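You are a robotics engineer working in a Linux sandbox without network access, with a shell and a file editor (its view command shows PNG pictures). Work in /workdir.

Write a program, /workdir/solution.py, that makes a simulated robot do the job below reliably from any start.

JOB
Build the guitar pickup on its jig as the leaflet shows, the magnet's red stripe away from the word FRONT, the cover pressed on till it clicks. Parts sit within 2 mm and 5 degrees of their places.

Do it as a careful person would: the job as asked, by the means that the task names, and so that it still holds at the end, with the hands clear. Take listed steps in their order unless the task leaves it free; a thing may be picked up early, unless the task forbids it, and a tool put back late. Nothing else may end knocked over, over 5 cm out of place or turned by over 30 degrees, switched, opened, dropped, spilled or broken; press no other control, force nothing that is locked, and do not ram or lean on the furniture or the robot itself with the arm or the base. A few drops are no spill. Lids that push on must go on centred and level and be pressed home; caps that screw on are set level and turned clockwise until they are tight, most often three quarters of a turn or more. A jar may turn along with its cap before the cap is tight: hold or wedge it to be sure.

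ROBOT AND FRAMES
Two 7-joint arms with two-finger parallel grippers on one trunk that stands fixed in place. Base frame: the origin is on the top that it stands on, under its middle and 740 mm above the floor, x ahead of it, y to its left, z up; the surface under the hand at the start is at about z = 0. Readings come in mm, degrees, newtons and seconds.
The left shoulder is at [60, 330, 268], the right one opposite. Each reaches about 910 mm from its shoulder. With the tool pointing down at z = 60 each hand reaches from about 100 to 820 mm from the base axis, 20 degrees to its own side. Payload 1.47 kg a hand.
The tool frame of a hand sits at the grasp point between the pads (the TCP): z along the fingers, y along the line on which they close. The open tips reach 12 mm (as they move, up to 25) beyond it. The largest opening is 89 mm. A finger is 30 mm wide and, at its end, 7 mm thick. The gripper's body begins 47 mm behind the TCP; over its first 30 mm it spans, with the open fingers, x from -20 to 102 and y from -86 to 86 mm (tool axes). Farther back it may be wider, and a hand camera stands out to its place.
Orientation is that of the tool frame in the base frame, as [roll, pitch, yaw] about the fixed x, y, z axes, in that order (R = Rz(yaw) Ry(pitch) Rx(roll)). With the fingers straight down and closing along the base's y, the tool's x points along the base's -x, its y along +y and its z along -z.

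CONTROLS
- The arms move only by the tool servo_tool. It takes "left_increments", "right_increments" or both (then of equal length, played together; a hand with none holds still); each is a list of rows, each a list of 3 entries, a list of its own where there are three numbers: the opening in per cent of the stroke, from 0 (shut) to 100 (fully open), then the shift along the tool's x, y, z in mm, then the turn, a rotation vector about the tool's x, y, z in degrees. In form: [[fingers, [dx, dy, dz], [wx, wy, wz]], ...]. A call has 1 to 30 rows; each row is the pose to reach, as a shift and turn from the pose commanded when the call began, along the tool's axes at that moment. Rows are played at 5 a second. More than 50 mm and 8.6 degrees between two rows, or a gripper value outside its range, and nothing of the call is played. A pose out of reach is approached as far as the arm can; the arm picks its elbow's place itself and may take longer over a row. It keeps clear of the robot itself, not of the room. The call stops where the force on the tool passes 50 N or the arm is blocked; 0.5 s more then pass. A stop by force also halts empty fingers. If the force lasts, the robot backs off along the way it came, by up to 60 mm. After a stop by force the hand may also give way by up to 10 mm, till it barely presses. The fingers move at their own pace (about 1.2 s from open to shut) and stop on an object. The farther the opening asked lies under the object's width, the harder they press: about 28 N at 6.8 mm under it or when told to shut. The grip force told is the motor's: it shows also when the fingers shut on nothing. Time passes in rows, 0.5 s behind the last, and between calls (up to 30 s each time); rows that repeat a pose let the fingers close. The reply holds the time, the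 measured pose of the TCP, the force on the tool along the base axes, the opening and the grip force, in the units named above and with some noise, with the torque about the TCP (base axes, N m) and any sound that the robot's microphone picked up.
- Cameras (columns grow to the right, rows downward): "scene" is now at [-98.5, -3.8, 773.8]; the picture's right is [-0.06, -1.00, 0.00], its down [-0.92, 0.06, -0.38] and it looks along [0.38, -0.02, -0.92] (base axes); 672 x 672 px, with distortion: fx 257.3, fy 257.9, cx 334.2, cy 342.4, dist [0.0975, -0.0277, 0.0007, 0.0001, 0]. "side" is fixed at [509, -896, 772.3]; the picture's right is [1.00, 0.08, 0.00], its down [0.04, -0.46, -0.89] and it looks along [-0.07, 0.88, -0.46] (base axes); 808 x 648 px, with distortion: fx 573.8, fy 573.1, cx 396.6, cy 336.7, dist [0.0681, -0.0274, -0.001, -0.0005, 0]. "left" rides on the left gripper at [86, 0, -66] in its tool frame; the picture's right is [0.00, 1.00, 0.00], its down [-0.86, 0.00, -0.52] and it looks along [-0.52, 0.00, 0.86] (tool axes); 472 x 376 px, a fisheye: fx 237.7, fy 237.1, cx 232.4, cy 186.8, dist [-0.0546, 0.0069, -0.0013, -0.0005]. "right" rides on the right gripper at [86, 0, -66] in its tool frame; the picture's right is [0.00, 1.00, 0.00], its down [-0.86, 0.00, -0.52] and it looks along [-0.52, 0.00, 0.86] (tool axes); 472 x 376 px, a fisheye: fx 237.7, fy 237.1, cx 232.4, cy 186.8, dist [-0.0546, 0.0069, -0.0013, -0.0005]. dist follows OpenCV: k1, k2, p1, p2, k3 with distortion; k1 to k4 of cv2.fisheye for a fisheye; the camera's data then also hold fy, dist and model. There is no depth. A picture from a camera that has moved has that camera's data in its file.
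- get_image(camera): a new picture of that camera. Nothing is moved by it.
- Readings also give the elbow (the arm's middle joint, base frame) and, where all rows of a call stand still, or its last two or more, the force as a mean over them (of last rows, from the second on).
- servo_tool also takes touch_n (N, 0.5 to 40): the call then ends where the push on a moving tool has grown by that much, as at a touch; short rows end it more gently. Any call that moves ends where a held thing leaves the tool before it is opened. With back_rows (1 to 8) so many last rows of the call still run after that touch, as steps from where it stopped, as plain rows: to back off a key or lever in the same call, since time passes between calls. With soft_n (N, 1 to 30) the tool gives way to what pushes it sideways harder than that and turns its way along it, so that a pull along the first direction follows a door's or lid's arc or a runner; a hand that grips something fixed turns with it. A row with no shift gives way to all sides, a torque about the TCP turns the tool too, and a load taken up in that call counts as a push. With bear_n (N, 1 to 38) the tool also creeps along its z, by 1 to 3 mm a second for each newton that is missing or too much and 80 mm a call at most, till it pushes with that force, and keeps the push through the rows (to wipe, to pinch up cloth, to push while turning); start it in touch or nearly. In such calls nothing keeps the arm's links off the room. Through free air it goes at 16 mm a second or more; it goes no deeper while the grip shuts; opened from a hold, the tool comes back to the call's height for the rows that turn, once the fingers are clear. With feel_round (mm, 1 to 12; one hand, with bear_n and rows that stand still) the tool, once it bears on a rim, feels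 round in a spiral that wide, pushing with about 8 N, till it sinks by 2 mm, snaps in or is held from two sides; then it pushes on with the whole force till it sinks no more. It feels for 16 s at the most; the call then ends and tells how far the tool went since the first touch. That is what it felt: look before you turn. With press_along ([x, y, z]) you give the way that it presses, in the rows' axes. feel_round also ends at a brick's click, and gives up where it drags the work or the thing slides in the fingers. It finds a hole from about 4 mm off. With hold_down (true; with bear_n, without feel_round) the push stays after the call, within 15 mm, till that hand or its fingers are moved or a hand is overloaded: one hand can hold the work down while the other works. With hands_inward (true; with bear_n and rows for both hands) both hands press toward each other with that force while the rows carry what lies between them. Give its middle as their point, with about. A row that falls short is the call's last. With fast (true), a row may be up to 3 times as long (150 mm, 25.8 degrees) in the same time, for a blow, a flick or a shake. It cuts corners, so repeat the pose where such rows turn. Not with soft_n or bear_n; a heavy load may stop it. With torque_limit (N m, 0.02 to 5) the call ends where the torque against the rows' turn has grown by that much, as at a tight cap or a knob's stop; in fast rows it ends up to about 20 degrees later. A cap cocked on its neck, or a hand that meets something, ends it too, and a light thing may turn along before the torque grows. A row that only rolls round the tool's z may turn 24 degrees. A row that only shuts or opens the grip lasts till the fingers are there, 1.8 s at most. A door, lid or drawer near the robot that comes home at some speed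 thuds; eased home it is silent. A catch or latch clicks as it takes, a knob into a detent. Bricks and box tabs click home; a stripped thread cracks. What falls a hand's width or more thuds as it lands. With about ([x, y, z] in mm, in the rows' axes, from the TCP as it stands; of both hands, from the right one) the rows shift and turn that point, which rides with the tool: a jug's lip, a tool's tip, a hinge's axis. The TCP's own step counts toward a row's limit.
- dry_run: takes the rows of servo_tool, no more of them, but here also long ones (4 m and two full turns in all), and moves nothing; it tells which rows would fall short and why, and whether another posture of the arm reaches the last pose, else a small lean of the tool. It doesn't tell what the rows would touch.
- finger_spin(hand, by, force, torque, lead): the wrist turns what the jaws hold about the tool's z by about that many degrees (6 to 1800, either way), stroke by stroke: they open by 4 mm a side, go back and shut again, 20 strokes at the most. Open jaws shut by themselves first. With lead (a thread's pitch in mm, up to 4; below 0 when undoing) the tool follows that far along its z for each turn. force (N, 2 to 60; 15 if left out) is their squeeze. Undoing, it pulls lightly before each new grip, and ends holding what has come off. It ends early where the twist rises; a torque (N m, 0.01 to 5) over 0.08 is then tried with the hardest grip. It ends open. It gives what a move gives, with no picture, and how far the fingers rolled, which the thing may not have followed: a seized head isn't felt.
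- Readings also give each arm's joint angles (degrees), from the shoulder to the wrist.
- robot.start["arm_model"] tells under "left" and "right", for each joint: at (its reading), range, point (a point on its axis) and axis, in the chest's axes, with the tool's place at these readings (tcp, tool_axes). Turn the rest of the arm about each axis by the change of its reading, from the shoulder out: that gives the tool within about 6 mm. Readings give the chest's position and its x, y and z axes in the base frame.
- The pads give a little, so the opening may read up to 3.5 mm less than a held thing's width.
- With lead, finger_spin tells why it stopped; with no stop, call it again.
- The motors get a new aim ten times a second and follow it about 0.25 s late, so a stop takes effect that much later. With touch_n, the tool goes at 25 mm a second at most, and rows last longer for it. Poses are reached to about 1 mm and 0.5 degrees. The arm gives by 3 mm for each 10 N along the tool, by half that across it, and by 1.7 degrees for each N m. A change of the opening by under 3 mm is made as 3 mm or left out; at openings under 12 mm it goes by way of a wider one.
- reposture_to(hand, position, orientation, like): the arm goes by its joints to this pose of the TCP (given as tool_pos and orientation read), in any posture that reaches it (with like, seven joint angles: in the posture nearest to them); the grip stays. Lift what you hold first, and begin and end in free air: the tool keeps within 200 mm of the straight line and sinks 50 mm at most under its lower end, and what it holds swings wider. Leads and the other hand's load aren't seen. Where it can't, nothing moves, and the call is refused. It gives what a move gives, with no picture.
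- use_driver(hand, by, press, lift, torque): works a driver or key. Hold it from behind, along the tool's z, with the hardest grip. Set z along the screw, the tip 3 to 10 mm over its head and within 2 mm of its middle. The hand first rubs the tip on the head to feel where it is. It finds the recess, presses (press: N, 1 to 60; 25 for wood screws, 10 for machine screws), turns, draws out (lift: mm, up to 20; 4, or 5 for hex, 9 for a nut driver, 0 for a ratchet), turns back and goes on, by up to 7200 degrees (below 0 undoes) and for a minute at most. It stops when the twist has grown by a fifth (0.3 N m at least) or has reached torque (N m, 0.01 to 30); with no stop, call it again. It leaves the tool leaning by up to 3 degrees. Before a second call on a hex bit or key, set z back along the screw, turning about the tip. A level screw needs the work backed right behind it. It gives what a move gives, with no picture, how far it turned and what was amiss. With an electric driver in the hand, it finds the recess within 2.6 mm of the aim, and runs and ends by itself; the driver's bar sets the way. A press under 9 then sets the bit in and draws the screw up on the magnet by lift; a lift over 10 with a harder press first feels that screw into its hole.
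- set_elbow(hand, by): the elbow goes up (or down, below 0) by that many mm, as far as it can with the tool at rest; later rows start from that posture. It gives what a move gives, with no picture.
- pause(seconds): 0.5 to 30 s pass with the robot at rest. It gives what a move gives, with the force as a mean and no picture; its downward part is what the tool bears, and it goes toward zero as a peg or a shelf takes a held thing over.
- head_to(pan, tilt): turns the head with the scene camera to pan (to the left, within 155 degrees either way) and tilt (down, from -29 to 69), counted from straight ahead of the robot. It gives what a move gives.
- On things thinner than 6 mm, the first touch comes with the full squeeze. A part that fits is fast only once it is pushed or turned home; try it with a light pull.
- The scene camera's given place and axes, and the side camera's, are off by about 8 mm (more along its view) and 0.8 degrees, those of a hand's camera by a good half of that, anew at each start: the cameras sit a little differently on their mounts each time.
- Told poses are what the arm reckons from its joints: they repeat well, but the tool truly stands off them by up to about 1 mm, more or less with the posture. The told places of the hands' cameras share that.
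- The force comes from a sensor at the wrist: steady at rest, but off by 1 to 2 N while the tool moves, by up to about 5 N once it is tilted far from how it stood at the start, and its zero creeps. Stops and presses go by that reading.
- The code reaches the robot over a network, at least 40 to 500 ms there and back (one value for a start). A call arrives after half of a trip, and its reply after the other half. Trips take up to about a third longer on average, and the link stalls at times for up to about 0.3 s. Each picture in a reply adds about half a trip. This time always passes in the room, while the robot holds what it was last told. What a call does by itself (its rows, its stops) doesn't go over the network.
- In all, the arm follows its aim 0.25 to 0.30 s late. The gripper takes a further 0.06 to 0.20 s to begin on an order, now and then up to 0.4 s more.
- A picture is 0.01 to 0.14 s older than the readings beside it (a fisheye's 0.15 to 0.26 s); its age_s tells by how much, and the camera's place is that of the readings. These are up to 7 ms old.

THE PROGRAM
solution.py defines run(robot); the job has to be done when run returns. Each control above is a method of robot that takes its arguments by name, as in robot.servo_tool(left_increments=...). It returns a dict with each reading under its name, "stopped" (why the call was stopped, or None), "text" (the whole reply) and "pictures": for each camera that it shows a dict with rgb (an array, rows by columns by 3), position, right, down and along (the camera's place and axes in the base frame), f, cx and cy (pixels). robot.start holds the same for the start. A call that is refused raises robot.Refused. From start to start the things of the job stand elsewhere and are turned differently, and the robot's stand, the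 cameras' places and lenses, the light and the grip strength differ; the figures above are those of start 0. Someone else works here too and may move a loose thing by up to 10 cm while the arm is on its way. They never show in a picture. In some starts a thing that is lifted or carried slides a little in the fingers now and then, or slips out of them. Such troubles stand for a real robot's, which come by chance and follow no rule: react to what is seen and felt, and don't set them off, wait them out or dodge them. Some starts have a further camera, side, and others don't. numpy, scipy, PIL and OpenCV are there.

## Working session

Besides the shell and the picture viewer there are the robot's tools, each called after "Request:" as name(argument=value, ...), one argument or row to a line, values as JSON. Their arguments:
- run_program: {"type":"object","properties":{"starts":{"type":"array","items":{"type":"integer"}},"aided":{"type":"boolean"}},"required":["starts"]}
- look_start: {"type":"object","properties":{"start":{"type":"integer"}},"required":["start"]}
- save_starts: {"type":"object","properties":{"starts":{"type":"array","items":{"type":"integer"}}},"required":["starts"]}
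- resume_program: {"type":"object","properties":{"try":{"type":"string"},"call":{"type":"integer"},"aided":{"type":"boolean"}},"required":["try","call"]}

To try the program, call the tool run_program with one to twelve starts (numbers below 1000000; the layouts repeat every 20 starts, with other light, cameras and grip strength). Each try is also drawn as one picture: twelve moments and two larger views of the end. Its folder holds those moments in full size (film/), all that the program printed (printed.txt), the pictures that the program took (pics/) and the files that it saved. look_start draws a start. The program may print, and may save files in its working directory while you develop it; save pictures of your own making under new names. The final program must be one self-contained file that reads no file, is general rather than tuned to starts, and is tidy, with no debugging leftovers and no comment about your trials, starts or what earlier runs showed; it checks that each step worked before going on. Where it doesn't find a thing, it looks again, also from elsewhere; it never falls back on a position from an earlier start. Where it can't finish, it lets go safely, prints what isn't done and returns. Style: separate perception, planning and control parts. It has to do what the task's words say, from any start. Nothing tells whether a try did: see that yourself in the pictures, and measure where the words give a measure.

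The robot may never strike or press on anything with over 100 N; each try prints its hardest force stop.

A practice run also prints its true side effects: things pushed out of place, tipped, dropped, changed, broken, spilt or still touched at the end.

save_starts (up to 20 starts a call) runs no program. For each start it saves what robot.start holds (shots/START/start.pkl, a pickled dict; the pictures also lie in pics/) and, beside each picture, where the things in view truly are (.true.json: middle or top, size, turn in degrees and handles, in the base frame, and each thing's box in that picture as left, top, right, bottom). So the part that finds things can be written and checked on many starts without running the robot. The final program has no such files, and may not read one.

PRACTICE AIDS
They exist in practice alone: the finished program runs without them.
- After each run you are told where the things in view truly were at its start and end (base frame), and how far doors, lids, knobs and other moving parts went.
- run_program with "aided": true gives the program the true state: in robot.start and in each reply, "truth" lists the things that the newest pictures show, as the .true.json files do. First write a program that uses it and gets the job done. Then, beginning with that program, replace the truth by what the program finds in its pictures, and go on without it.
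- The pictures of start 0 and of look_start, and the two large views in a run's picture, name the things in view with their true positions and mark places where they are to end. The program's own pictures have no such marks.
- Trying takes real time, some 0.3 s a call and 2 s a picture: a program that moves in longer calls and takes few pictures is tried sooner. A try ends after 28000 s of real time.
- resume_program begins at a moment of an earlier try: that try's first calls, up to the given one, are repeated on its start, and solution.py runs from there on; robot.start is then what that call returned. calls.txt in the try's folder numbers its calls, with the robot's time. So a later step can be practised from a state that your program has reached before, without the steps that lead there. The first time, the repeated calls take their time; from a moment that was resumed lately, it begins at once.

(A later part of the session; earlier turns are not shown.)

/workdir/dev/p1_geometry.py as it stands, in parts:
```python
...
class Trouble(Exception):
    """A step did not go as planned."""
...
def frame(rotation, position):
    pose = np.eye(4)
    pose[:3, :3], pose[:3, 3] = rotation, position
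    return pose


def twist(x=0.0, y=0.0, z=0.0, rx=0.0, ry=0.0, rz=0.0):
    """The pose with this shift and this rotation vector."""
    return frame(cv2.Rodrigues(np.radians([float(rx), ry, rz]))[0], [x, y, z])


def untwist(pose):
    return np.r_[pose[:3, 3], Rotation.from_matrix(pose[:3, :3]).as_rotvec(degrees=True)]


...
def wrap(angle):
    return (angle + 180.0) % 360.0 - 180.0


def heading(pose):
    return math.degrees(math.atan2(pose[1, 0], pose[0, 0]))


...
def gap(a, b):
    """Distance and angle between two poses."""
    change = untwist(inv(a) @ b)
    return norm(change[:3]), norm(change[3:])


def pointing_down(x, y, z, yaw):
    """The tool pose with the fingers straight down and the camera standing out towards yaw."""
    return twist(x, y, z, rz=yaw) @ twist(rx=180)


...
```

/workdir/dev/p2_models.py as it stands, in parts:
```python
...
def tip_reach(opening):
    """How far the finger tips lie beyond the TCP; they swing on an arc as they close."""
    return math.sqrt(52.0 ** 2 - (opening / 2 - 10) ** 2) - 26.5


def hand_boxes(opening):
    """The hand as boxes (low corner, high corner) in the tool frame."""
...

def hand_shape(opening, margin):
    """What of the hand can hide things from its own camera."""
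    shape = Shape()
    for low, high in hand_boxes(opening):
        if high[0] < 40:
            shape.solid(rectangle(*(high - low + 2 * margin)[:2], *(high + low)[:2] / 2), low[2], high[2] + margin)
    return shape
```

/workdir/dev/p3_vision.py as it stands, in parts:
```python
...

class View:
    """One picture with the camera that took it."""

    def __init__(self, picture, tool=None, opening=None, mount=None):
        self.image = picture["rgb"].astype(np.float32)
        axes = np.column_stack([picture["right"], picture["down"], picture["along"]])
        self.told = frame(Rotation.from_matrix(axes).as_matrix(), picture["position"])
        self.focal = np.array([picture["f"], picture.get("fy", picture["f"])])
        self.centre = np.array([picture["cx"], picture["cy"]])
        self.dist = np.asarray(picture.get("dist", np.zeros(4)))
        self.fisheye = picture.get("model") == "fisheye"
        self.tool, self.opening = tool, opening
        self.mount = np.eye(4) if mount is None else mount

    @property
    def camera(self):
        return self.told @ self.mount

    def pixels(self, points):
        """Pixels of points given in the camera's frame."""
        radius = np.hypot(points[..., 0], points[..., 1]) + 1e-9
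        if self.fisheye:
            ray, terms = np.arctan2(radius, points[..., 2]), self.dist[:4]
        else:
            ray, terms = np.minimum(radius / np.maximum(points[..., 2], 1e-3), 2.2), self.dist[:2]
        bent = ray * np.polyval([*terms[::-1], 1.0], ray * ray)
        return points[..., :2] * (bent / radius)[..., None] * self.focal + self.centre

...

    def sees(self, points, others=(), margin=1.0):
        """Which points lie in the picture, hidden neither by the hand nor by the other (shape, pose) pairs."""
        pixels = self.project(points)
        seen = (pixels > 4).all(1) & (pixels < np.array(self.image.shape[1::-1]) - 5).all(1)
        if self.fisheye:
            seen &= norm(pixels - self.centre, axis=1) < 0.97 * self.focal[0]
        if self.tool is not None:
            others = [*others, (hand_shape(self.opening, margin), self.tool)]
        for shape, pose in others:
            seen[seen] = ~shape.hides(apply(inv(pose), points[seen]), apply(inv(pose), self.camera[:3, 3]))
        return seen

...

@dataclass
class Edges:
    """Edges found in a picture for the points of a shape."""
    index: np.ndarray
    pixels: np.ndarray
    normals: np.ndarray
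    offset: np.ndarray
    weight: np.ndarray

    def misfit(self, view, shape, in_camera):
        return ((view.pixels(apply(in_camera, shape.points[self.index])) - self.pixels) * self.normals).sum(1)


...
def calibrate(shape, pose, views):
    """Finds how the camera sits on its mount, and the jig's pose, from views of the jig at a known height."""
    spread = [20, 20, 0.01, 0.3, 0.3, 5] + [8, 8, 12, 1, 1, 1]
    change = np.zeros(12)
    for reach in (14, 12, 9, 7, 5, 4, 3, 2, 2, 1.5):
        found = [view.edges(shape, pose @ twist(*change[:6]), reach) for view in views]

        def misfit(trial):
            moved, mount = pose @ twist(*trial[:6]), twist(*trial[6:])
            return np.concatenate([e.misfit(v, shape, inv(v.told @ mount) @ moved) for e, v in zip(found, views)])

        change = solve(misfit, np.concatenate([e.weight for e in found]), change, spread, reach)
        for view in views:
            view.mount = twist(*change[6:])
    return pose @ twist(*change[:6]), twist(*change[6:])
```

```bash
cd /workdir; cat > dev/p4_planning.py <<'E'


# ======================================================================================== planning

class Obstacles:
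    """Boxes that the hand has to keep clear of, each with its own margin."""

    def __init__(self, bodies):
        entries = [(inv(pose @ twist(*(low + high) / 2)), (high - low) / 2, margin)
                   for pose, boxes, margin in bodies for low, high in boxes]
        self.into, self.half, self.margin = map(np.array, zip(*entries))

    def clearance(self, poses, boxes):
        """For each pose, how far the boxes that ride on it stay outside the margins (separating axes)."""
        relative = self.into @ np.asarray(poses)[:, None]
        turn, shift = relative[..., :3, :3], relative[..., None, :3, 3]
        moving = turn.swapaxes(-1, -2)
        fixed = np.broadcast_to(np.eye(3), turn.shape)
        axes = np.concatenate([fixed, moving, *(np.cross(unit, moving) for unit in np.eye(3))], -2)
        length = norm(axes, axis=-1, keepdims=True)
        axes = np.where(length > 1e-4, axes / np.maximum(length, 1e-4), [0, 0, 1]).swapaxes(-1, -2)
        apart = abs((boxes.mean(1) @ moving + shift) @ axes)
        apart -= (boxes[:, 1] - boxes[:, 0]) / 2 @ abs(moving @ axes) + self.half[:, None] @ abs(axes)
        return (apart.max(-1).min(-1) - self.margin).min(-1)


class Arm:
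    """Describes tool poses by position, yaw and lean, with the yaw counted the way the wrist can turn."""

    TURN_LIMIT = 148.0

    def __init__(self, shoulder):
        self.shoulder = np.array(shoulder[:2], float)

    def azimuth(self, position):
        return math.degrees(math.atan2(*(position[:2] - self.shoulder)[::-1]))

    def reach(self, position):
        return norm(position[:2] - self.shoulder)

    def coordinates(self, pose):
        axis = pose[:3, 2]
        lean = np.array([axis[1], -axis[0]]) / np.sinc(math.acos(np.clip(-axis[2], -1, 1)) / math.pi)
        yaw = heading(twist(0, 0, 0, *-np.degrees(lean)) @ pose)
        azimuth = self.azimuth(pose[:3, 3])
        return np.r_[pose[:3, 3], np.degrees(lean), azimuth + wrap(yaw - azimuth)]

    @staticmethod
    def pose(coordinates):
        return twist(*coordinates[:5]) @ pointing_down(0, 0, 0, coordinates[5])

    def turn(self, pose):
        return self.coordinates(pose)[5] - self.azimuth(pose[:3, 3])

    def comfortable(self, pose):
        """Whether the wrist stays off its stops and off the stretched posture in which it would flip over."""
        reach = self.reach(pose[:3, 3])
        outward = (pose[:2, 3] - self.shoulder) / reach
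        lean_in = math.degrees(math.atan2(pose[:2, 2] @ outward, -pose[2, 2]))
        return 230 < reach < 740 and lean_in < 0.04 * reach - 5 and abs(self.turn(pose)) < self.TURN_LIMIT

    def between(self, start, end, step, swing):
        """Poses from start (left out) to end, both given as coordinates, at most step and swing apart."""
        change = end - start
        count = math.ceil(max(norm(change[:3]) / step, (norm(change[3:5]) + abs(change[5])) / swing, 1))
        return [self.pose(start + change * k / count) for k in range(1, count + 1)]

    def routes(self, start, end, via):
        """Ways from start to end as lists of corner coordinates, the lower and shorter ones first."""
        yield [start, end]
        for rise in (0, 8, 16, 24, 35, 50, 80, 130):
            height = max(start[2], end[2]) + rise
            here, there, over = ([x, y, height, 0, 0] for x, y in (start[:2], end[:2], via))
            for middle in ([], [(here, end)], [(there, start)], [(over, start), (over, end)]):
                corners = [np.r_[place, source[5]] for place, source in [(here, start), *middle, (there, end)]]
                yield [start, *corners, end]

    def route(self, start, end, boxes, obstacles, via):
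        """The corners of a clear way from one pose to another, or None."""
        needed = min(4.0, *obstacles.clearance([start, end], boxes) - 0.3)
        for corners in self.routes(self.coordinates(start), self.coordinates(end), via):
            legs = (self.between(a, b, 8, 5) for a, b in zip(corners, corners[1:]))
            if all(obstacles.clearance(leg, boxes).min() >= needed and
                   all(abs(self.turn(pose)) < self.TURN_LIMIT + 10 for pose in leg[::3]) for leg in legs):
                return corners
        return None
E
cat > dev/p5_control.py <<'E'


# ======================================================================================== control

class Hand:
    """One arm with its gripper and camera. Its poses are in the frame that the calibration makes common."""

    FULL = 88.9

    def __init__(self, robot, side):
        self.robot, self.side, self.state = robot, side, robot.start
        self.arm = Arm(robot.start["arm_model"][side]["point"][0])
        self.eye = Eye()
        self.asked = self.FULL
        self.heard = ""

    def read(self, name):
        return self.state[f"{self.side}_{name}"]

    @property
    def told(self):
        return frame(Rotation.from_euler("xyz", self.read("orientation"), degrees=True).as_matrix(), self.read("tool_pos"))

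    @property
    def pose(self):
        return self.eye.shift @ self.told

    @property
    def opening(self):
        return self.read("gripper_width")

    @property
    def force(self):
        return np.array(self.read("force"))

    def rows(self, poses):
        here, percent = inv(self.pose), float(np.clip(100 * self.asked / self.FULL, 0, 100))
        changes = (untwist(here @ pose).tolist() for pose in poses)
        return {f"{self.side}_increments": [[percent, change[:3], change[3:]] for change in changes]}

    def play(self, poses, **options):
        """Plays the poses as one call and tells why it stopped, if it did."""
        self.state = self.robot.servo_tool(**self.rows(poses), **options)
        self.heard += str(self.state.get("heard", ""))
        return self.state["stopped"]

    def can_follow(self, corners):
        """Asks the robot whether the arm gets through these corner coordinates."""
        poses = [pose for a, b in zip(corners, corners[1:]) for pose in self.arm.between(a, b, 200, 50)]
        return "short" not in self.robot.dry_run(**self.rows(poses[:30]))["text"]

    def follow(self, corners, step):
        for start, end in zip(corners, corners[1:]):
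            if norm(end - start) < 1:
                continue
            poses = self.arm.between(start, end, step, 7.5)
            for first in range(0, len(poses), 18):
                chunk = poses[first:first + 18]
                stopped = self.play(chunk + chunk[-1:])
                if stopped or gap(self.pose, chunk[-1])[0] > 8:
                    raise Trouble(f"the {self.side} hand did not get through: {stopped}")

    def line(self, goal, step=8.0, **options):
        """Moves straight to a pose nearby."""
        start = self.pose
        change = untwist(inv(start) @ goal)
        count = math.ceil(min(max(norm(change[:3]) / step, norm(change[3:]) / 6, 1), 29))
        return self.play([start @ twist(*change * min(k / count, 1)) for k in range(1, count + 2)], **options)

    def grip(self, opening):
        self.asked = opening
        self.play([self.pose] * 5)

    def lower(self, goal, direction, limit):
        """Steps along the direction to the goal, correcting sideways; tells whether it was pushed back first."""
        rest = self.force
        for _ in range(40):
            here = self.pose
            miss = goal[:3, 3] - here[:3, 3]
            left = miss @ direction
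            if left < 0.7:
                return False
            step = 0.45 * (miss - left * direction) + direction * left / max(1, round(left / 1.5 - 0.2))
            turn = 0.45 * untwist(inv(here) @ goal)[3:]
            if self.play([twist(*step) @ here @ twist(0, 0, 0, *turn)]) or (rest - self.force) @ direction > limit:
                return True
        return True

    def look(self):
        picture = self.robot.get_image(camera=self.side)["pictures"][self.side]
        return View(picture, self.eye, self.told, self.opening)
E
python3 - <<'E'
s=open('/workdir/dev/p3_vision.py').read()
s=s.replace('''class View:
    """One picture with the camera that took it."""

    def __init__(self, picture, tool=None, opening=None, mount=None):
''','''@dataclass
class Eye:
    """What the calibration finds for a hand: its camera's seat on the mount and the arm's offset."""
    mount: np.ndarray = field(default_factory=twist)
    shift: np.ndarray = field(default_factory=twist)


class View:
    """One picture of a hand's fisheye camera, with the told tool pose and opening at that time."""

    def __init__(self, picture, eye, tool, opening):
''')
s=s.replace('''        self.dist = np.asarray(picture.get("dist", np.zeros(4)))
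        self.fisheye = picture.get("model") == "fisheye"
        self.tool, self.opening = tool, opening
        self.mount = np.eye(4) if mount is None else mount

    @property
    def camera(self):
        return self.told @ self.mount
''','''        self.lens = [*picture["dist"][3::-1], 1.0]
        self.eye, self.tool, self.hand = eye, tool, hand_shape(opening)

    @property
    def camera(self):
        return self.eye.shift @ self.told @ self.eye.mount
''')
s=s.replace('''        if self.fisheye:
            ray, terms = np.arctan2(radius, points[..., 2]), self.dist[:4]
        else:
            ray, terms = np.minimum(radius / np.maximum(points[..., 2], 1e-3), 2.2), self.dist[:2]
        bent = ray * np.polyval([*terms[::-1], 1.0], ray * ray)
''','''        ray = np.minimum(np.arctan2(radius, points[..., 2]), 1.5)
        bent = ray * np.polyval(self.lens, ray * ray)
''')
s=s.replace('''    def sees(self, points, others=(), margin=1.0):''','''    def sees(self, points, others=()):''')
s=s.replace('''        if self.fisheye:
            seen &= norm(pixels - self.centre, axis=1) < 0.97 * self.focal[0]
        if self.tool is not None:
            others = [*others, (hand_shape(self.opening, margin), self.tool)]
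        for shape, pose in others:''','''        seen &= norm(pixels - self.centre, axis=1) < 0.97 * self.focal[0]
        for shape, pose in [*others, (self.hand, self.eye.shift @ self.tool)]:''')
s=s.replace('''        for view in views:
            view.mount = twist(*change[6:])
    return pose @ twist(*change[:6]), twist(*change[6:])''','''        views[0].eye.mount = twist(*change[6:])
    return pose @ twist(*change[:6])''')
open('/workdir/dev/p3_vision.py','w').write(s)
s=open('/workdir/dev/p2_models.py').read()
s=s.replace("def hand_shape(opening, margin):","def hand_shape(opening, margin=1.0):")
s+='''

MAST = np.array([[(-100, -50, 0), (52, 50, 55)], [(-100, -28, 55), (78, 28, 100)], [(-100, -22, 100), (30, 22, 700)]], float)
TABLE = np.array([[(-500, -900, -100), (900, 900, 0)]], float)
LEAFLET_SLOPE = 33.0
'''
open('/workdir/dev/p2_models.py','w').write(s)
E
cat > dev/d1.py <<'E'

import pickle
SH=[]
def snap(hand,tag):
    o=hand.robot.get_image(camera=hand.side); p=o['pictures'][hand.side]
    SH.append(dict(p,tag=tag,side=hand.side,tool=hand.told,opening=hand.opening,truth=o.get('truth')))
def truth(state,name):
    for t in state['truth']:
        if t['name']==name: return t
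def run(robot):
    st=robot.start; L,R=Hand(robot,'left'),Hand(robot,'right'); meta={}
    def part(n):
        t=truth(st,n); return twist(*t['centre'][:2],t['foot_top_z'][0],rz=t['yaw'])
    J=part('pickup jig'); F=part('guitar pickup leaflet')@twist(y=-96,rx=-LEAFLET_SLOPE)
    ob=Obstacles([(twist(),MAST,8),(twist(),TABLE,0),(J,np.array([[(-65,-40,0),(65,40,28)],[(-210,-110,-9),(210,110,20)]],float),1),(F,np.array([[(-215,0,-20),(215,30,320)]],float),6)])
    def go(h,goal):
        c=h.arm.route(h.pose,goal,hand_boxes(h.asked),ob,J[:2,3]); h.follow(c,35)
    for h,s in ((L,1),(R,-1)): go(h,pointing_down(220,150*s,230,180)) if abs(h.pose[1,3])<abs((R if h is L else L).pose[1,3]) else None
    for h,s in ((L,1),(R,-1)): go(h,pointing_down(220,150*s,230,180))
    for h in (L,R): snap(h,'over')
    park={L:pointing_down(300,420,280,-90),R:pointing_down(300,-420,280,90)}
    go(L,park[L])
    names=['pickup baseplate','bar magnet','black coil bobbin','cream coil bobbin','pickup cover']
    for h,s in ((R,1),(L,-1)):
        x,y=J[:2,3]; az=h.arm.azimuth(J[:3,3])
        h.asked=20; go(h,pointing_down(x,y,70,180)); h.line(pointing_down(x,y,52,180),1.5,touch_n=3); meta[h.side]=h.pose[2,3]-tip_reach(20)
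        h.line(twist(z=22)@h.pose); h.asked=88.9
        for turn,back,z in [(135,10,82),(90,0,190),(45,10,82),(-45,10,82),(-90,0,190),(-135,10,82)]:
            go(h,pointing_down(x,y,z,az+turn*s)@twist(back)); snap(h,'cal')
        for n in names:
            P=part(n); cost=lambda g:abs(g.arm.reach(P[:3,3])-430)
            if min((L,R),key=cost) is not h: continue
            now=h.arm.turn(h.pose); C=[]
            for t in range(-135,136,15):
                for z in (58,85):
                    G=pointing_down(*P[:2,3],P[2,3]+z,h.arm.azimuth(P[:3,3])+t)@twist(10)
                    if ob.clearance([G],hand_boxes(88.9))[0]>3: C.append((t,z,G))
            pairs=[(abs(a[0]-now)+abs(a[0]-b[0])+3*(a[1]+b[1]),i,j) for i,a in enumerate(C) for j,b in enumerate(C) if abs(a[0]-b[0])>=75]
            _,i,j=min(pairs)
            for k in (i,j):
                try: go(h,C[k][2])
                except Exception as e: print(n,'ERR',e,C[k][:2])
                snap(h,n)
        go(h,park[h])
    pickle.dump(dict(shots=SH,pad=meta,truth=st['truth']),open('data.pkl','wb'))
    print(meta)
E
cat dev/p1_geometry.py dev/p2_models.py dev/p3_vision.py dev/p4_planning.py dev/p5_control.py dev/d1.py > solution.py; python3 -c "
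import solution as s, numpy as np,time
ob=s.Obstacles([(s.twist(),s.MAST,8),(s.twist(),s.TABLE,0)])
a=s.Arm([60,330]); P=s.twist(200,10,30,10,-20)@s.pointing_down(0,0,0,120); print(a.coordinates(P), s.gap(a.pose(a.coordinates(P)),P))
t=time.time();print(ob.clearance([s.pointing_down(200,0,30,0),s.pointing_down(130,0,30,180),s.pointing_down(200,0,30,180)]*20,s.hand_boxes(30))[:3],time.time()-t)"
```

```text
[ 200.   10.   30.   10.  -20. -240.] (np.float64(2.842170943040401e-14), np.float64(4.441560154311081e-14))
[  4.74094282 -23.           4.74094282] 0.002863168716430664
```

Request:
run_program(
  starts=[20,21],
  aided=true,
)

```text
start 20: the program ran to its end; ended at 88 s after 58 calls; force stops 0; side effects: none; picture: runs/012_start20/film.png
truly, at the start (base frame, mm): pickup baseplate middle [106.0, 44.0, 16.0], turned -9.0 degrees; bar magnet middle [290.0, 180.0, 20.0], turned 90.0 degrees; black coil bobbin middle [393.0, -1.0, 6.0], turned -63.0 degrees; cream coil bobbin middle [122.0, -39.0, 10.0], turned 69.0 degrees; pickup cover middle [259.0, -136.0, 19.0], turned 103.0 degrees; guitar pickup leaflet middle [544.0, -56.0, 133.0], turned -87.0 degrees; pickup jig middle [245.0, 40.0, 22.0], turned -90.0 degrees; pickup work board middle [245.0, 40.0, 9.0], turned -90.0 degrees; yellow pedal lead middle [264.0, -423.0, 4.0]
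truly, at the end (base frame, mm): pickup baseplate middle [106.0, 44.0, 16.0], turned -9.0 degrees; bar magnet middle [290.0, 180.0, 20.0], turned 90.0 degrees; black coil bobbin middle [393.0, -1.0, 6.0], turned -63.0 degrees; cream coil bobbin middle [122.0, -39.0, 10.0], turned 69.0 degrees; pickup cover middle [259.0, -136.0, 19.0], turned 103.0 degrees; yellow pedal lead middle [264.0, -423.0, 4.0]; blue pedal lead middle [264.0, 503.0, 4.0]; green pedal lead middle [264.0, -507.0, 4.0]; yellow patch plug middle [155.0, -402.0, 7.0], turned -90.0 degrees; yellow patch plug middle [155.0, -444.0, 7.0], turned -90.0 degrees; blue patch plug middle [155.0, 482.0, 7.0], turned -90.0 degrees; green patch plug middle [155.0, -486.0, 7.0], turned -90.0 degrees; blue patch plug middle [155.0, 524.0, 7.0], turned -90.0 degrees; red pedal lead middle [264.0, 587.0, 4.0]; green patch plug middle [155.0, -528.0, 7.0], turned -90.0 degrees; red patch plug middle [155.0, 566.0, 7.0], turned -90.0 degrees
truly, parts that move: drum pad set volume knob turns from 0 (shut) to 270 (open) degrees: 0 at the start, 0 to 0 on the way, 0 at the end
{'right': np.float64(34.9), 'left': np.float64(35.1)}

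start 21: the program ran to its end; ended at 100 s after 58 calls; force stops 0; side effects: none; picture: runs/012_start21/film.png
truly, at the start (base frame, mm): pickup baseplate middle [192.0, 174.0, 16.0], turned 98.0 degrees; bar magnet middle [340.0, 130.0, 20.0], turned 90.0 degrees; black coil bobbin middle [403.0, -154.0, 15.0], turned -109.0 degrees; cream coil bobbin middle [200.0, -123.0, 15.0], turned 101.0 degrees; pickup cover middle [311.0, -155.0, 19.0], turned 93.0 degrees; guitar pickup leaflet middle [581.0, 59.0, 133.0], turned -85.0 degrees; pickup jig middle [295.0, -10.0, 22.0], turned -90.0 degrees; pickup work board middle [295.0, -10.0, 9.0], turned -90.0 degrees; yellow pedal lead middle [314.0, -473.0, 4.0]; yellow patch plug middle [205.0, -452.0, 7.0], turned -90.0 degrees; blue pedal lead middle [314.0, 453.0, 4.0]
truly, at the end (base frame, mm): pickup baseplate middle [192.0, 174.0, 16.0], turned 98.0 degrees; bar magnet middle [340.0, 130.0, 20.0], turned 90.0 degrees; black coil bobbin middle [403.0, -154.0, 15.0], turned -109.0 degrees; cream coil bobbin middle [200.0, -123.0, 15.0], turned 101.0 degrees; pickup cover middle [311.0, -155.0, 19.0], turned 93.0 degrees; blue pedal lead middle [314.0, 453.0, 4.0]; yellow pedal lead middle [314.0, -473.0, 4.0]; blue patch plug middle [205.0, 432.0, 7.0], turned -90.0 degrees; yellow patch plug middle [205.0, -452.0, 7.0], turned -90.0 degrees; blue patch plug middle [205.0, 474.0, 7.0], turned -90.0 degrees; yellow patch plug middle [205.0, -494.0, 7.0], turned -90.0 degrees; red pedal lead middle [314.0, 537.0, 4.0]; red patch plug middle [205.0, 516.0, 7.0], turned -90.0 degrees; green patch plug middle [205.0, -536.0, 7.0], turned -90.0 degrees; green pedal lead middle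 [314.0, -557.0, 4.0]; red patch plug middle [205.0, 558.0, 7.0], turned -90.0 degrees
{'right': np.float64(34.8), 'left': np.float64(34.8)}
```

```bash
ls /workdir/runs
```

```text
002_start7
003_start7
004_start4
005_start19
006_start19
007_start19
008_start19
009_start19
010_start19
011_start19
012_start20
012_start21
```

Request:
run_program(
  starts=[22,23,24,25,26,27,28,29,30],
  aided=true,
)

```text
start 22: the program crashed; ended at 3 s after 1 calls; force stops 0; side effects: none; picture: runs/013_start22/film.png
truly, at the start (base frame, mm): pickup baseplate middle [113.0, 228.0, 11.0], turned -84.0 degrees; bar magnet middle [290.0, 180.0, 20.0], turned 90.0 degrees; black coil bobbin middle [404.0, 150.0, 6.0], turned 42.0 degrees; cream coil bobbin middle [156.0, -131.0, 15.0], turned 21.0 degrees; pickup cover middle [243.0, -132.0, 19.0], turned -56.0 degrees; guitar pickup leaflet middle [548.0, 63.0, 133.0], turned -89.0 degrees; pickup jig middle [245.0, 40.0, 22.0], turned -90.0 degrees; pickup work board middle [245.0, 40.0, 9.0], turned -90.0 degrees; blue pedal lead middle [264.0, 503.0, 4.0]; drum pad set volume knob middle [761.0, -220.0, 84.0], turned to 0.0 degrees (shut 0.0, open 270.0); blue patch plug middle [155.0, 482.0, 7.0], turned -90.0 degrees; red pedal lead middle [264.0, 587.0, 4.0]; blue patch plug middle [155.0, 524.0, 7.0], turned -90.0 degrees; red patch plug middle [155.0, 566.0, 7.0], turned -90.0 degrees
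truly, at the end (base frame, mm): pickup baseplate middle [113.0, 228.0, 11.0], turned -84.0 degrees; bar magnet middle [290.0, 180.0, 20.0], turned 90.0 degrees; black coil bobbin middle [404.0, 150.0, 6.0], turned 42.0 degrees; cream coil bobbin middle [156.0, -131.0, 15.0], turned 21.0 degrees; pickup cover middle [243.0, -132.0, 19.0], turned -56.0 degrees; pickup jig middle [245.0, 40.0, 22.0], turned -90.0 degrees; pickup work board middle [245.0, 40.0, 9.0], turned -90.0 degrees; guitar pickup leaflet middle [548.0, 63.0, 133.0], turned -89.0 degrees; yellow patch plug middle [155.0, -402.0, 7.0], turned -90.0 degrees; blue pedal lead middle [264.0, 503.0, 4.0]; yellow pedal lead middle [264.0, -423.0, 4.0]; yellow patch plug middle [155.0, -444.0, 7.0], turned -90.0 degrees; blue patch plug middle [155.0, 482.0, 7.0], turned -90.0 degrees; red pedal lead middle [264.0, 587.0, 4.0]; green patch plug middle [155.0, -486.0, 7.0], turned -90.0 degrees; blue patch plug middle [155.0, 524.0, 7.0], turned -90.0 degrees
truly, parts that move: drum pad set volume knob turns from 0 (shut) to 270 (open) degrees: 0 at the start, 0 to 0 on the way, 0 at the end
Traceback (most recent call last):
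  File "solution.py", line 574, in run
    for h,s in ((L,1),(R,-1)): go(h,pointing_down(220,150*s,230,180))
                               ~~^^^^^^^^^^^^^^^^^^^^^^^^^^^^^^^^^^^^
  File "solution.py", line 572, in go
    c=h.arm.route(h.pose,goal,hand_boxes(h.asked),ob,J[:2,3]); h.follow(c,35)
                                                               ~~~~~~~~^^^^^^
  File "solution.py", line 517, in follow
    for start, end in zip(corners, corners[1:]):
                                   ~~~~~~~^^^^
TypeError: 'NoneType' object is not subscriptable

start 23: the program crashed; ended at 3 s after 1 calls; force stops 0; side effects: none; picture: runs/013_start23/film.png
truly, at the start (base frame, mm): pickup baseplate middle [189.0, 96.0, 16.0], turned -2.0 degrees; bar magnet middle [340.0, 230.0, 20.0], turned 90.0 degrees; black coil bobbin middle [378.0, 230.0, 15.0], turned 110.0 degrees; cream coil bobbin middle [259.0, -127.0, 12.0], turned 23.0 degrees; pickup cover middle [297.0, -28.0, 19.0], turned 45.0 degrees; guitar pickup leaflet middle [576.0, 51.0, 133.0], turned -81.0 degrees; blue pedal lead middle [314.0, 553.0, 4.0]; pickup jig middle [295.0, 90.0, 22.0], turned -90.0 degrees; pickup work board middle [295.0, 90.0, 9.0], turned -90.0 degrees; blue patch plug middle [205.0, 532.0, 7.0], turned -90.0 degrees; red pedal lead middle [314.0, 637.0, 4.0]; blue patch plug middle [205.0, 574.0, 7.0], turned -90.0 degrees; red patch plug middle [205.0, 616.0, 7.0], turned -90.0 degrees
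truly, at the end (base frame, mm): pickup baseplate middle [189.0, 96.0, 16.0], turned -2.0 degrees; bar magnet middle [340.0, 230.0, 20.0], turned 90.0 degrees; black coil bobbin middle [378.0, 230.0, 15.0], turned 110.0 degrees; cream coil bobbin middle [259.0, -127.0, 12.0], turned 23.0 degrees; pickup cover middle [297.0, -28.0, 19.0], turned 45.0 degrees; yellow patch plug middle [205.0, -352.0, 7.0], turned -90.0 degrees; pickup jig middle [295.0, 90.0, 22.0], turned -90.0 degrees; yellow patch plug middle [205.0, -394.0, 7.0], turned -90.0 degrees; yellow pedal lead middle [314.0, -373.0, 4.0]; pickup work board middle [295.0, 90.0, 9.0], turned -90.0 degrees; blue pedal lead middle [314.0, 553.0, 4.0]; green patch plug middle [205.0, -436.0, 7.0], turned -90.0 degrees; guitar pickup leaflet middle [576.0, 51.0, 133.0], turned -81.0 degrees; blue patch plug middle [205.0, 532.0, 7.0], turned -90.0 degrees; green pedal lead middle [314.0, -457.0, 4.0]; green patch plug middle [205.0, -478.0, 7.0], turned -90.0 degrees
Traceback (most recent call last):
  File "solution.py", line 574, in run
    for h,s in ((L,1),(R,-1)): go(h,pointing_down(220,150*s,230,180))
                               ~~^^^^^^^^^^^^^^^^^^^^^^^^^^^^^^^^^^^^
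  File "solution.py", line 572, in go
    c=h.arm.route(h.pose,goal,hand_boxes(h.asked),ob,J[:2,3]); h.follow(c,35)
                                                               ~~~~~~~~^^^^^^
  File "solution.py", line 517, in follow
    for start, end in zip(corners, corners[1:]):
                                   ~~~~~~~^^^^
TypeError: 'NoneType' object is not subscriptable

start 24: the program ran to its end; ended at 87 s after 58 calls; force stops 0; side effects: none; picture: runs/013_start24/film.png
truly, at the start (base frame, mm): pickup baseplate middle [206.0, 66.0, 20.0], turned -121.0 degrees; bar magnet middle [340.0, 130.0, 20.0], turned 90.0 degrees; black coil bobbin middle [456.0, -22.0, 6.0], turned 4.0 degrees; cream coil bobbin middle [208.0, -78.0, 15.0], turned -134.0 degrees; pickup cover middle [293.0, -150.0, 19.0], turned -90.0 degrees; guitar pickup leaflet middle [610.0, -11.0, 133.0], turned -92.0 degrees; pickup jig middle [295.0, -10.0, 22.0], turned -90.0 degrees; pickup work board middle [295.0, -10.0, 9.0], turned -90.0 degrees; yellow pedal lead middle [314.0, -473.0, 4.0]; blue pedal lead middle [314.0, 453.0, 4.0]
truly, at the end (base frame, mm): pickup baseplate middle [206.0, 66.0, 20.0], turned -121.0 degrees; bar magnet middle [340.0, 130.0, 20.0], turned 90.0 degrees; black coil bobbin middle [456.0, -22.0, 6.0], turned 4.0 degrees; cream coil bobbin middle [208.0, -78.0, 15.0], turned -134.0 degrees; pickup cover middle [293.0, -150.0, 19.0], turned -90.0 degrees; blue pedal lead middle [314.0, 453.0, 4.0]; yellow pedal lead middle [314.0, -473.0, 4.0]; blue patch plug middle [205.0, 432.0, 7.0], turned -90.0 degrees; yellow patch plug middle [205.0, -452.0, 7.0], turned -90.0 degrees; blue patch plug middle [205.0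, 474.0, 7.0], turned -90.0 degrees; yellow patch plug middle [205.0, -494.0, 7.0], turned -90.0 degrees; red pedal lead middle [314.0, 537.0, 4.0]; red patch plug middle [205.0, 516.0, 7.0], turned -90.0 degrees; green patch plug middle [205.0, -536.0, 7.0], turned -90.0 degrees; green pedal lead middle [314.0, -557.0, 4.0]; red patch plug middle [205.0, 558.0, 7.0], turned -90.0 degrees
truly, parts that move: drum pad set volume knob turns from 0 (shut) to 270 (open) degrees: 0 at the start, 0 to 0 on the way, 0 at the end
{'right': np.float64(34.7), 'left': np.float64(34.8)}

start 25: the program crashed; ended at 2 s after 1 calls; force stops 0; side effects: none; picture: runs/013_start25/film.png
truly, at the start (base frame, mm): pickup baseplate middle [232.0, 161.0, 20.0], turned -127.0 degrees; bar magnet middle [340.0, 130.0, 20.0], turned 90.0 degrees; black coil bobbin middle [433.0, -100.0, 6.0], turned -63.0 degrees; cream coil bobbin middle [158.0, 103.0, 6.0], turned -64.0 degrees; pickup cover middle [312.0, -210.0, 19.0], turned 146.0 degrees; guitar pickup leaflet middle [592.0, -20.0, 133.0], turned -94.0 degrees; pickup jig middle [295.0, -10.0, 22.0], turned -90.0 degrees; pickup work board middle [295.0, -10.0, 9.0], turned -90.0 degrees; blue pedal lead middle [314.0, 453.0, 4.0]; blue patch plug middle [205.0, 432.0, 7.0], turned -90.0 degrees; red pedal lead middle [314.0, 537.0, 4.0]; blue patch plug middle [205.0, 474.0, 7.0], turned -90.0 degrees
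truly, at the end (base frame, mm): pickup baseplate middle [232.0, 161.0, 20.0], turned -127.0 degrees; bar magnet middle [340.0, 130.0, 20.0], turned 90.0 degrees; black coil bobbin middle [433.0, -100.0, 6.0], turned -63.0 degrees; cream coil bobbin middle [158.0, 103.0, 6.0], turned -64.0 degrees; pickup cover middle [312.0, -210.0, 19.0], turned 146.0 degrees; pickup jig middle [295.0, -10.0, 22.0], turned -90.0 degrees; pickup work board middle [295.0, -10.0, 9.0], turned -90.0 degrees; guitar pickup leaflet middle [592.0, -20.0, 133.0], turned -94.0 degrees; blue pedal lead middle [314.0, 453.0, 4.0]; yellow patch plug middle [205.0, -452.0, 7.0], turned -90.0 degrees; yellow pedal lead middle [314.0, -473.0, 4.0]; blue patch plug middle [205.0, 432.0, 7.0], turned -90.0 degrees; yellow patch plug middle [205.0, -494.0, 7.0], turned -90.0 degrees; red pedal lead middle [314.0, 537.0, 4.0]; blue patch plug middle [205.0, 474.0, 7.0], turned -90.0 degrees; green patch plug middle [205.0, -536.0, 7.0], turned -90.0 degrees
Traceback (most recent call last):
  File "solution.py", line 574, in run
    for h,s in ((L,1),(R,-1)): go(h,pointing_down(220,150*s,230,180))
                               ~~^^^^^^^^^^^^^^^^^^^^^^^^^^^^^^^^^^^^
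  File "solution.py", line 572, in go
    c=h.arm.route(h.pose,goal,hand_boxes(h.asked),ob,J[:2,3]); h.follow(c,35)
                                                               ~~~~~~~~^^^^^^
  File "solution.py", line 517, in follow
    for start, end in zip(corners, corners[1:]):
                                   ~~~~~~~^^^^
TypeError: 'NoneType' object is not subscriptable

start 26: the program crashed; ended at 2 s after 1 calls; force stops 0; side effects: none; picture: runs/013_start26/film.png
truly, at the start (base frame, mm): pickup baseplate middle [257.0, 217.0, 20.0], turned 145.0 degrees; bar magnet middle [340.0, 180.0, 20.0], turned 90.0 degrees; black coil bobbin middle [445.0, 166.0, 6.0], turned 53.0 degrees; cream coil bobbin middle [170.0, -75.0, 11.0], turned -147.0 degrees; pickup cover middle [281.0, -130.0, 19.0], turned -29.0 degrees; guitar pickup leaflet middle [607.0, -14.0, 133.0], turned -88.0 degrees; pickup jig middle [295.0, 40.0, 22.0], turned -90.0 degrees; pickup work board middle [295.0, 40.0, 9.0], turned -90.0 degrees; blue pedal lead middle [314.0, 503.0, 4.0]; blue patch plug middle [205.0, 482.0, 7.0], turned -90.0 degrees; drum pad set volume knob middle [811.0, -220.0, 84.0], turned to 0.0 degrees (shut 0.0, open 270.0); blue patch plug middle [205.0, 524.0, 7.0], turned -90.0 degrees; yellow pedal lead middle [314.0, -423.0, 4.0]; red pedal lead middle [314.0, 587.0, 4.0]
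truly, at the end (base frame, mm): pickup baseplate middle [257.0, 217.0, 20.0], turned 145.0 degrees; bar magnet middle [340.0, 180.0, 20.0], turned 90.0 degrees; black coil bobbin middle [445.0, 166.0, 6.0], turned 53.0 degrees; cream coil bobbin middle [170.0, -75.0, 11.0], turned -147.0 degrees; pickup cover middle [281.0, -130.0, 19.0], turned -29.0 degrees; pickup jig middle [295.0, 40.0, 22.0], turned -90.0 degrees; pickup work board middle [295.0, 40.0, 9.0], turned -90.0 degrees; yellow patch plug middle [205.0, -402.0, 7.0], turned -90.0 degrees; yellow pedal lead middle [314.0, -423.0, 4.0]; yellow patch plug middle [205.0, -444.0, 7.0], turned -90.0 degrees; guitar pickup leaflet middle [607.0, -14.0, 133.0], turned -88.0 degrees; blue pedal lead middle [314.0, 503.0, 4.0]; green patch plug middle [205.0, -486.0, 7.0], turned -90.0 degrees; blue patch plug middle [205.0, 482.0, 7.0], turned -90.0 degrees; blue patch plug middle [205.0, 524.0, 7.0], turned -90.0 degrees; green pedal lead middle [314.0, -507.0, 4.0]
truly, parts that move: drum pad set volume knob turns from 0 (shut) to 270 (open) degrees: 0 at the start, 0 to 0 on the way, 0 at the end
Traceback (most recent call last):
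  File "solution.py", line 574, in run
    for h,s in ((L,1),(R,-1)): go(h,pointing_down(220,150*s,230,180))
                               ~~^^^^^^^^^^^^^^^^^^^^^^^^^^^^^^^^^^^^
  File "solution.py", line 572, in go
    c=h.arm.route(h.pose,goal,hand_boxes(h.asked),ob,J[:2,3]); h.follow(c,35)
                                                               ~~~~~~~~^^^^^^
  File "solution.py", line 517, in follow
    for start, end in zip(corners, corners[1:]):
                                   ~~~~~~~^^^^
TypeError: 'NoneType' object is not subscriptable

start 27: the program crashed; ended at 3 s after 1 calls; force stops 0; side effects: none; picture: runs/013_start27/film.png
truly, at the start (base frame, mm): pickup baseplate middle [209.0, 136.0, 20.0], turned 104.0 degrees; bar magnet middle [340.0, 130.0, 20.0], turned 90.0 degrees; black coil bobbin middle [387.0, -185.0, 15.0], turned -89.0 degrees; cream coil bobbin middle [189.0, -51.0, 15.0], turned -92.0 degrees; pickup cover middle [293.0, -150.0, 19.0], turned -90.0 degrees; guitar pickup leaflet middle [563.0, -102.0, 133.0], turned -100.0 degrees; pickup jig middle [295.0, -10.0, 22.0], turned -90.0 degrees; pickup work board middle [295.0, -10.0, 9.0], turned -90.0 degrees; yellow pedal lead middle [314.0, -473.0, 4.0]; yellow patch plug middle [205.0, -452.0, 7.0], turned -90.0 degrees; blue pedal lead middle [314.0, 453.0, 4.0]
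truly, at the end (base frame, mm): pickup baseplate middle [209.0, 136.0, 20.0], turned 104.0 degrees; bar magnet middle [340.0, 130.0, 20.0], turned 90.0 degrees; black coil bobbin middle [387.0, -185.0, 15.0], turned -89.0 degrees; cream coil bobbin middle [189.0, -51.0, 15.0], turned -92.0 degrees; pickup cover middle [293.0, -150.0, 19.0], turned -90.0 degrees; pickup jig middle [295.0, -10.0, 22.0], turned -90.0 degrees; guitar pickup leaflet middle [563.0, -102.0, 133.0], turned -100.0 degrees; pickup work board middle [295.0, -10.0, 9.0], turned -90.0 degrees; blue patch plug middle [205.0, 432.0, 7.0], turned -90.0 degrees; blue pedal lead middle [314.0, 453.0, 4.0]; blue patch plug middle [205.0, 474.0, 7.0], turned -90.0 degrees; yellow pedal lead middle [314.0, -473.0, 4.0]; red patch plug middle [205.0, 516.0, 7.0], turned -90.0 degrees; yellow patch plug middle [205.0, -452.0, 7.0], turned -90.0 degrees
Traceback (most recent call last):
  File "solution.py", line 574, in run
    for h,s in ((L,1),(R,-1)): go(h,pointing_down(220,150*s,230,180))
                               ~~^^^^^^^^^^^^^^^^^^^^^^^^^^^^^^^^^^^^
  File "solution.py", line 572, in go
    c=h.arm.route(h.pose,goal,hand_boxes(h.asked),ob,J[:2,3]); h.follow(c,35)
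                                                               ~~~~~~~~^^^^^^
  File "solution.py", line 517, in follow
    for start, end in zip(corners, corners[1:]):
                                   ~~~~~~~^^^^
TypeError: 'NoneType' object is not subscriptable

start 28: the program ran to its end; ended at 89 s after 58 calls; force stops 0; side effects: none; picture: runs/013_start28/film.png
truly, at the start (base frame, mm): pickup baseplate middle [181.0, -17.0, 16.0], turned -3.0 degrees; bar magnet middle [340.0, 130.0, 20.0], turned 90.0 degrees; black coil bobbin middle [445.0, 88.0, 6.0], turned -130.0 degrees; cream coil bobbin middle [166.0, -97.0, 7.0], turned 81.0 degrees; pickup cover middle [293.0, -150.0, 19.0], turned -90.0 degrees; guitar pickup leaflet middle [608.0, 5.0, 133.0], turned -89.0 degrees; pickup jig middle [295.0, -10.0, 22.0], turned -90.0 degrees; pickup work board middle [295.0, -10.0, 9.0], turned -90.0 degrees
truly, at the end (base frame, mm): pickup baseplate middle [181.0, -17.0, 16.0], turned -3.0 degrees; bar magnet middle [340.0, 130.0, 20.0], turned 90.0 degrees; black coil bobbin middle [445.0, 88.0, 6.0], turned -130.0 degrees; cream coil bobbin middle [166.0, -97.0, 7.0], turned 81.0 degrees; pickup cover middle [293.0, -150.0, 19.0], turned -90.0 degrees; blue pedal lead middle [314.0, 453.0, 4.0]; yellow pedal lead middle [314.0, -473.0, 4.0]; blue patch plug middle [205.0, 432.0, 7.0], turned -90.0 degrees; yellow patch plug middle [205.0, -452.0, 7.0], turned -90.0 degrees; blue patch plug middle [205.0, 474.0, 7.0], turned -90.0 degrees; yellow patch plug middle [205.0, -494.0, 7.0], turned -90.0 degrees; red pedal lead middle [314.0, 537.0, 4.0]; red patch plug middle [205.0, 516.0, 7.0], turned -90.0 degrees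; green patch plug middle [205.0, -536.0, 7.0], turned -90.0 degrees; green pedal lead middle [314.0, -557.0, 4.0]; red patch plug middle [205.0, 558.0, 7.0], turned -90.0 degrees
{'right': np.float64(34.3), 'left': np.float64(34.5)}

start 29: the program crashed; ended at 2 s after 1 calls; force stops 0; side effects: none; picture: runs/013_start29/film.png
truly, at the start (base frame, mm): pickup baseplate middle [156.0, 56.0, 16.0], turned -129.0 degrees; bar magnet middle [340.0, 230.0, 20.0], turned 90.0 degrees; black coil bobbin middle [438.0, 0.0, 6.0], turned -96.0 degrees; cream coil bobbin middle [313.0, -136.0, 6.0], turned 24.0 degrees; pickup cover middle [283.0, -37.0, 19.0], turned 16.0 degrees; guitar pickup leaflet middle [586.0, 68.0, 133.0], turned -93.0 degrees; pickup jig middle [295.0, 90.0, 22.0], turned -90.0 degrees; pickup work board middle [295.0, 90.0, 9.0], turned -90.0 degrees; yellow pedal lead middle [314.0, -373.0, 4.0]; yellow patch plug middle [205.0, -352.0, 7.0], turned -90.0 degrees
truly, at the end (base frame, mm): pickup baseplate middle [156.0, 56.0, 16.0], turned -129.0 degrees; bar magnet middle [340.0, 230.0, 20.0], turned 90.0 degrees; black coil bobbin middle [438.0, 0.0, 6.0], turned -96.0 degrees; cream coil bobbin middle [313.0, -136.0, 6.0], turned 24.0 degrees; pickup cover middle [283.0, -37.0, 19.0], turned 16.0 degrees; guitar pickup leaflet middle [586.0, 68.0, 133.0], turned -93.0 degrees; pickup jig middle [295.0, 90.0, 22.0], turned -90.0 degrees; yellow patch plug middle [205.0, -352.0, 7.0], turned -90.0 degrees; pickup work board middle [295.0, 90.0, 9.0], turned -90.0 degrees; yellow patch plug middle [205.0, -394.0, 7.0], turned -90.0 degrees; yellow pedal lead middle [314.0, -373.0, 4.0]; green patch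 plug middle [205.0, -436.0, 7.0], turned -90.0 degrees; green pedal lead middle [314.0, -457.0, 4.0]; green patch plug middle [205.0, -478.0, 7.0], turned -90.0 degrees
Traceback (most recent call last):
  File "solution.py", line 574, in run
    for h,s in ((L,1),(R,-1)): go(h,pointing_down(220,150*s,230,180))
                               ~~^^^^^^^^^^^^^^^^^^^^^^^^^^^^^^^^^^^^
  File "solution.py", line 572, in go
    c=h.arm.route(h.pose,goal,hand_boxes(h.asked),ob,J[:2,3]); h.follow(c,35)
                                                               ~~~~~~~~^^^^^^
  File "solution.py", line 517, in follow
    for start, end in zip(corners, corners[1:]):
                                   ~~~~~~~^^^^
TypeError: 'NoneType' object is not subscriptable

start 30: the program crashed; ended at 2 s after 1 calls; force stops 0; side effects: none; picture: runs/013_start30/film.png
truly, at the start (base frame, mm): pickup baseplate middle [174.0, 37.0, 16.0], turned -24.0 degrees; bar magnet middle [340.0, 130.0, 20.0], turned 90.0 degrees; black coil bobbin middle [436.0, -181.0, 6.0], turned 171.0 degrees; cream coil bobbin middle [180.0, -44.0, 12.0], turned -115.0 degrees; pickup cover middle [302.0, -196.0, 19.0], turned -76.0 degrees; guitar pickup leaflet middle [579.0, -15.0, 133.0], turned -91.0 degrees; pickup jig middle [295.0, -10.0, 22.0], turned -90.0 degrees; pickup work board middle [295.0, -10.0, 9.0], turned -90.0 degrees; yellow pedal lead middle [314.0, -473.0, 4.0]; yellow patch plug middle [205.0, -452.0, 7.0], turned -90.0 degrees; yellow patch plug middle [205.0, -494.0, 7.0], turned -90.0 degrees; green pedal lead middle [314.0, -557.0, 4.0]; blue pedal lead middle [314.0, 453.0, 4.0]; green patch plug middle [205.0, -536.0, 7.0], turned -90.0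 degrees
truly, at the end (base frame, mm): pickup baseplate middle [174.0, 37.0, 16.0], turned -24.0 degrees; bar magnet middle [340.0, 130.0, 20.0], turned 90.0 degrees; black coil bobbin middle [436.0, -181.0, 6.0], turned 171.0 degrees; cream coil bobbin middle [180.0, -44.0, 12.0], turned -115.0 degrees; pickup cover middle [302.0, -196.0, 19.0], turned -76.0 degrees; pickup jig middle [295.0, -10.0, 22.0], turned -90.0 degrees; pickup work board middle [295.0, -10.0, 9.0], turned -90.0 degrees; guitar pickup leaflet middle [579.0, -15.0, 133.0], turned -91.0 degrees; blue patch plug middle [205.0, 432.0, 7.0], turned -90.0 degrees; yellow pedal lead middle [314.0, -473.0, 4.0]; blue pedal lead middle [314.0, 453.0, 4.0]; blue patch plug middle [205.0, 474.0, 7.0], turned -90.0 degrees; yellow patch plug middle [205.0, -452.0, 7.0], turned -90.0 degrees; yellow patch plug middle [205.0, -494.0, 7.0], turned -90.0 degrees; red patch plug middle [205.0, 516.0, 7.0], turned -90.0 degrees; green pedal lead middle [314.0, -557.0, 4.0]
Traceback (most recent call last):
  File "solution.py", line 574, in run
    for h,s in ((L,1),(R,-1)): go(h,pointing_down(220,150*s,230,180))
                               ~~^^^^^^^^^^^^^^^^^^^^^^^^^^^^^^^^^^^^
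  File "solution.py", line 572, in go
    c=h.arm.route(h.pose,goal,hand_boxes(h.asked),ob,J[:2,3]); h.follow(c,35)
                                                               ~~~~~~~~^^^^^^
  File "solution.py", line 517, in follow
    for start, end in zip(corners, corners[1:]):
                                   ~~~~~~~^^^^
TypeError: 'NoneType' object is not subscriptable
```

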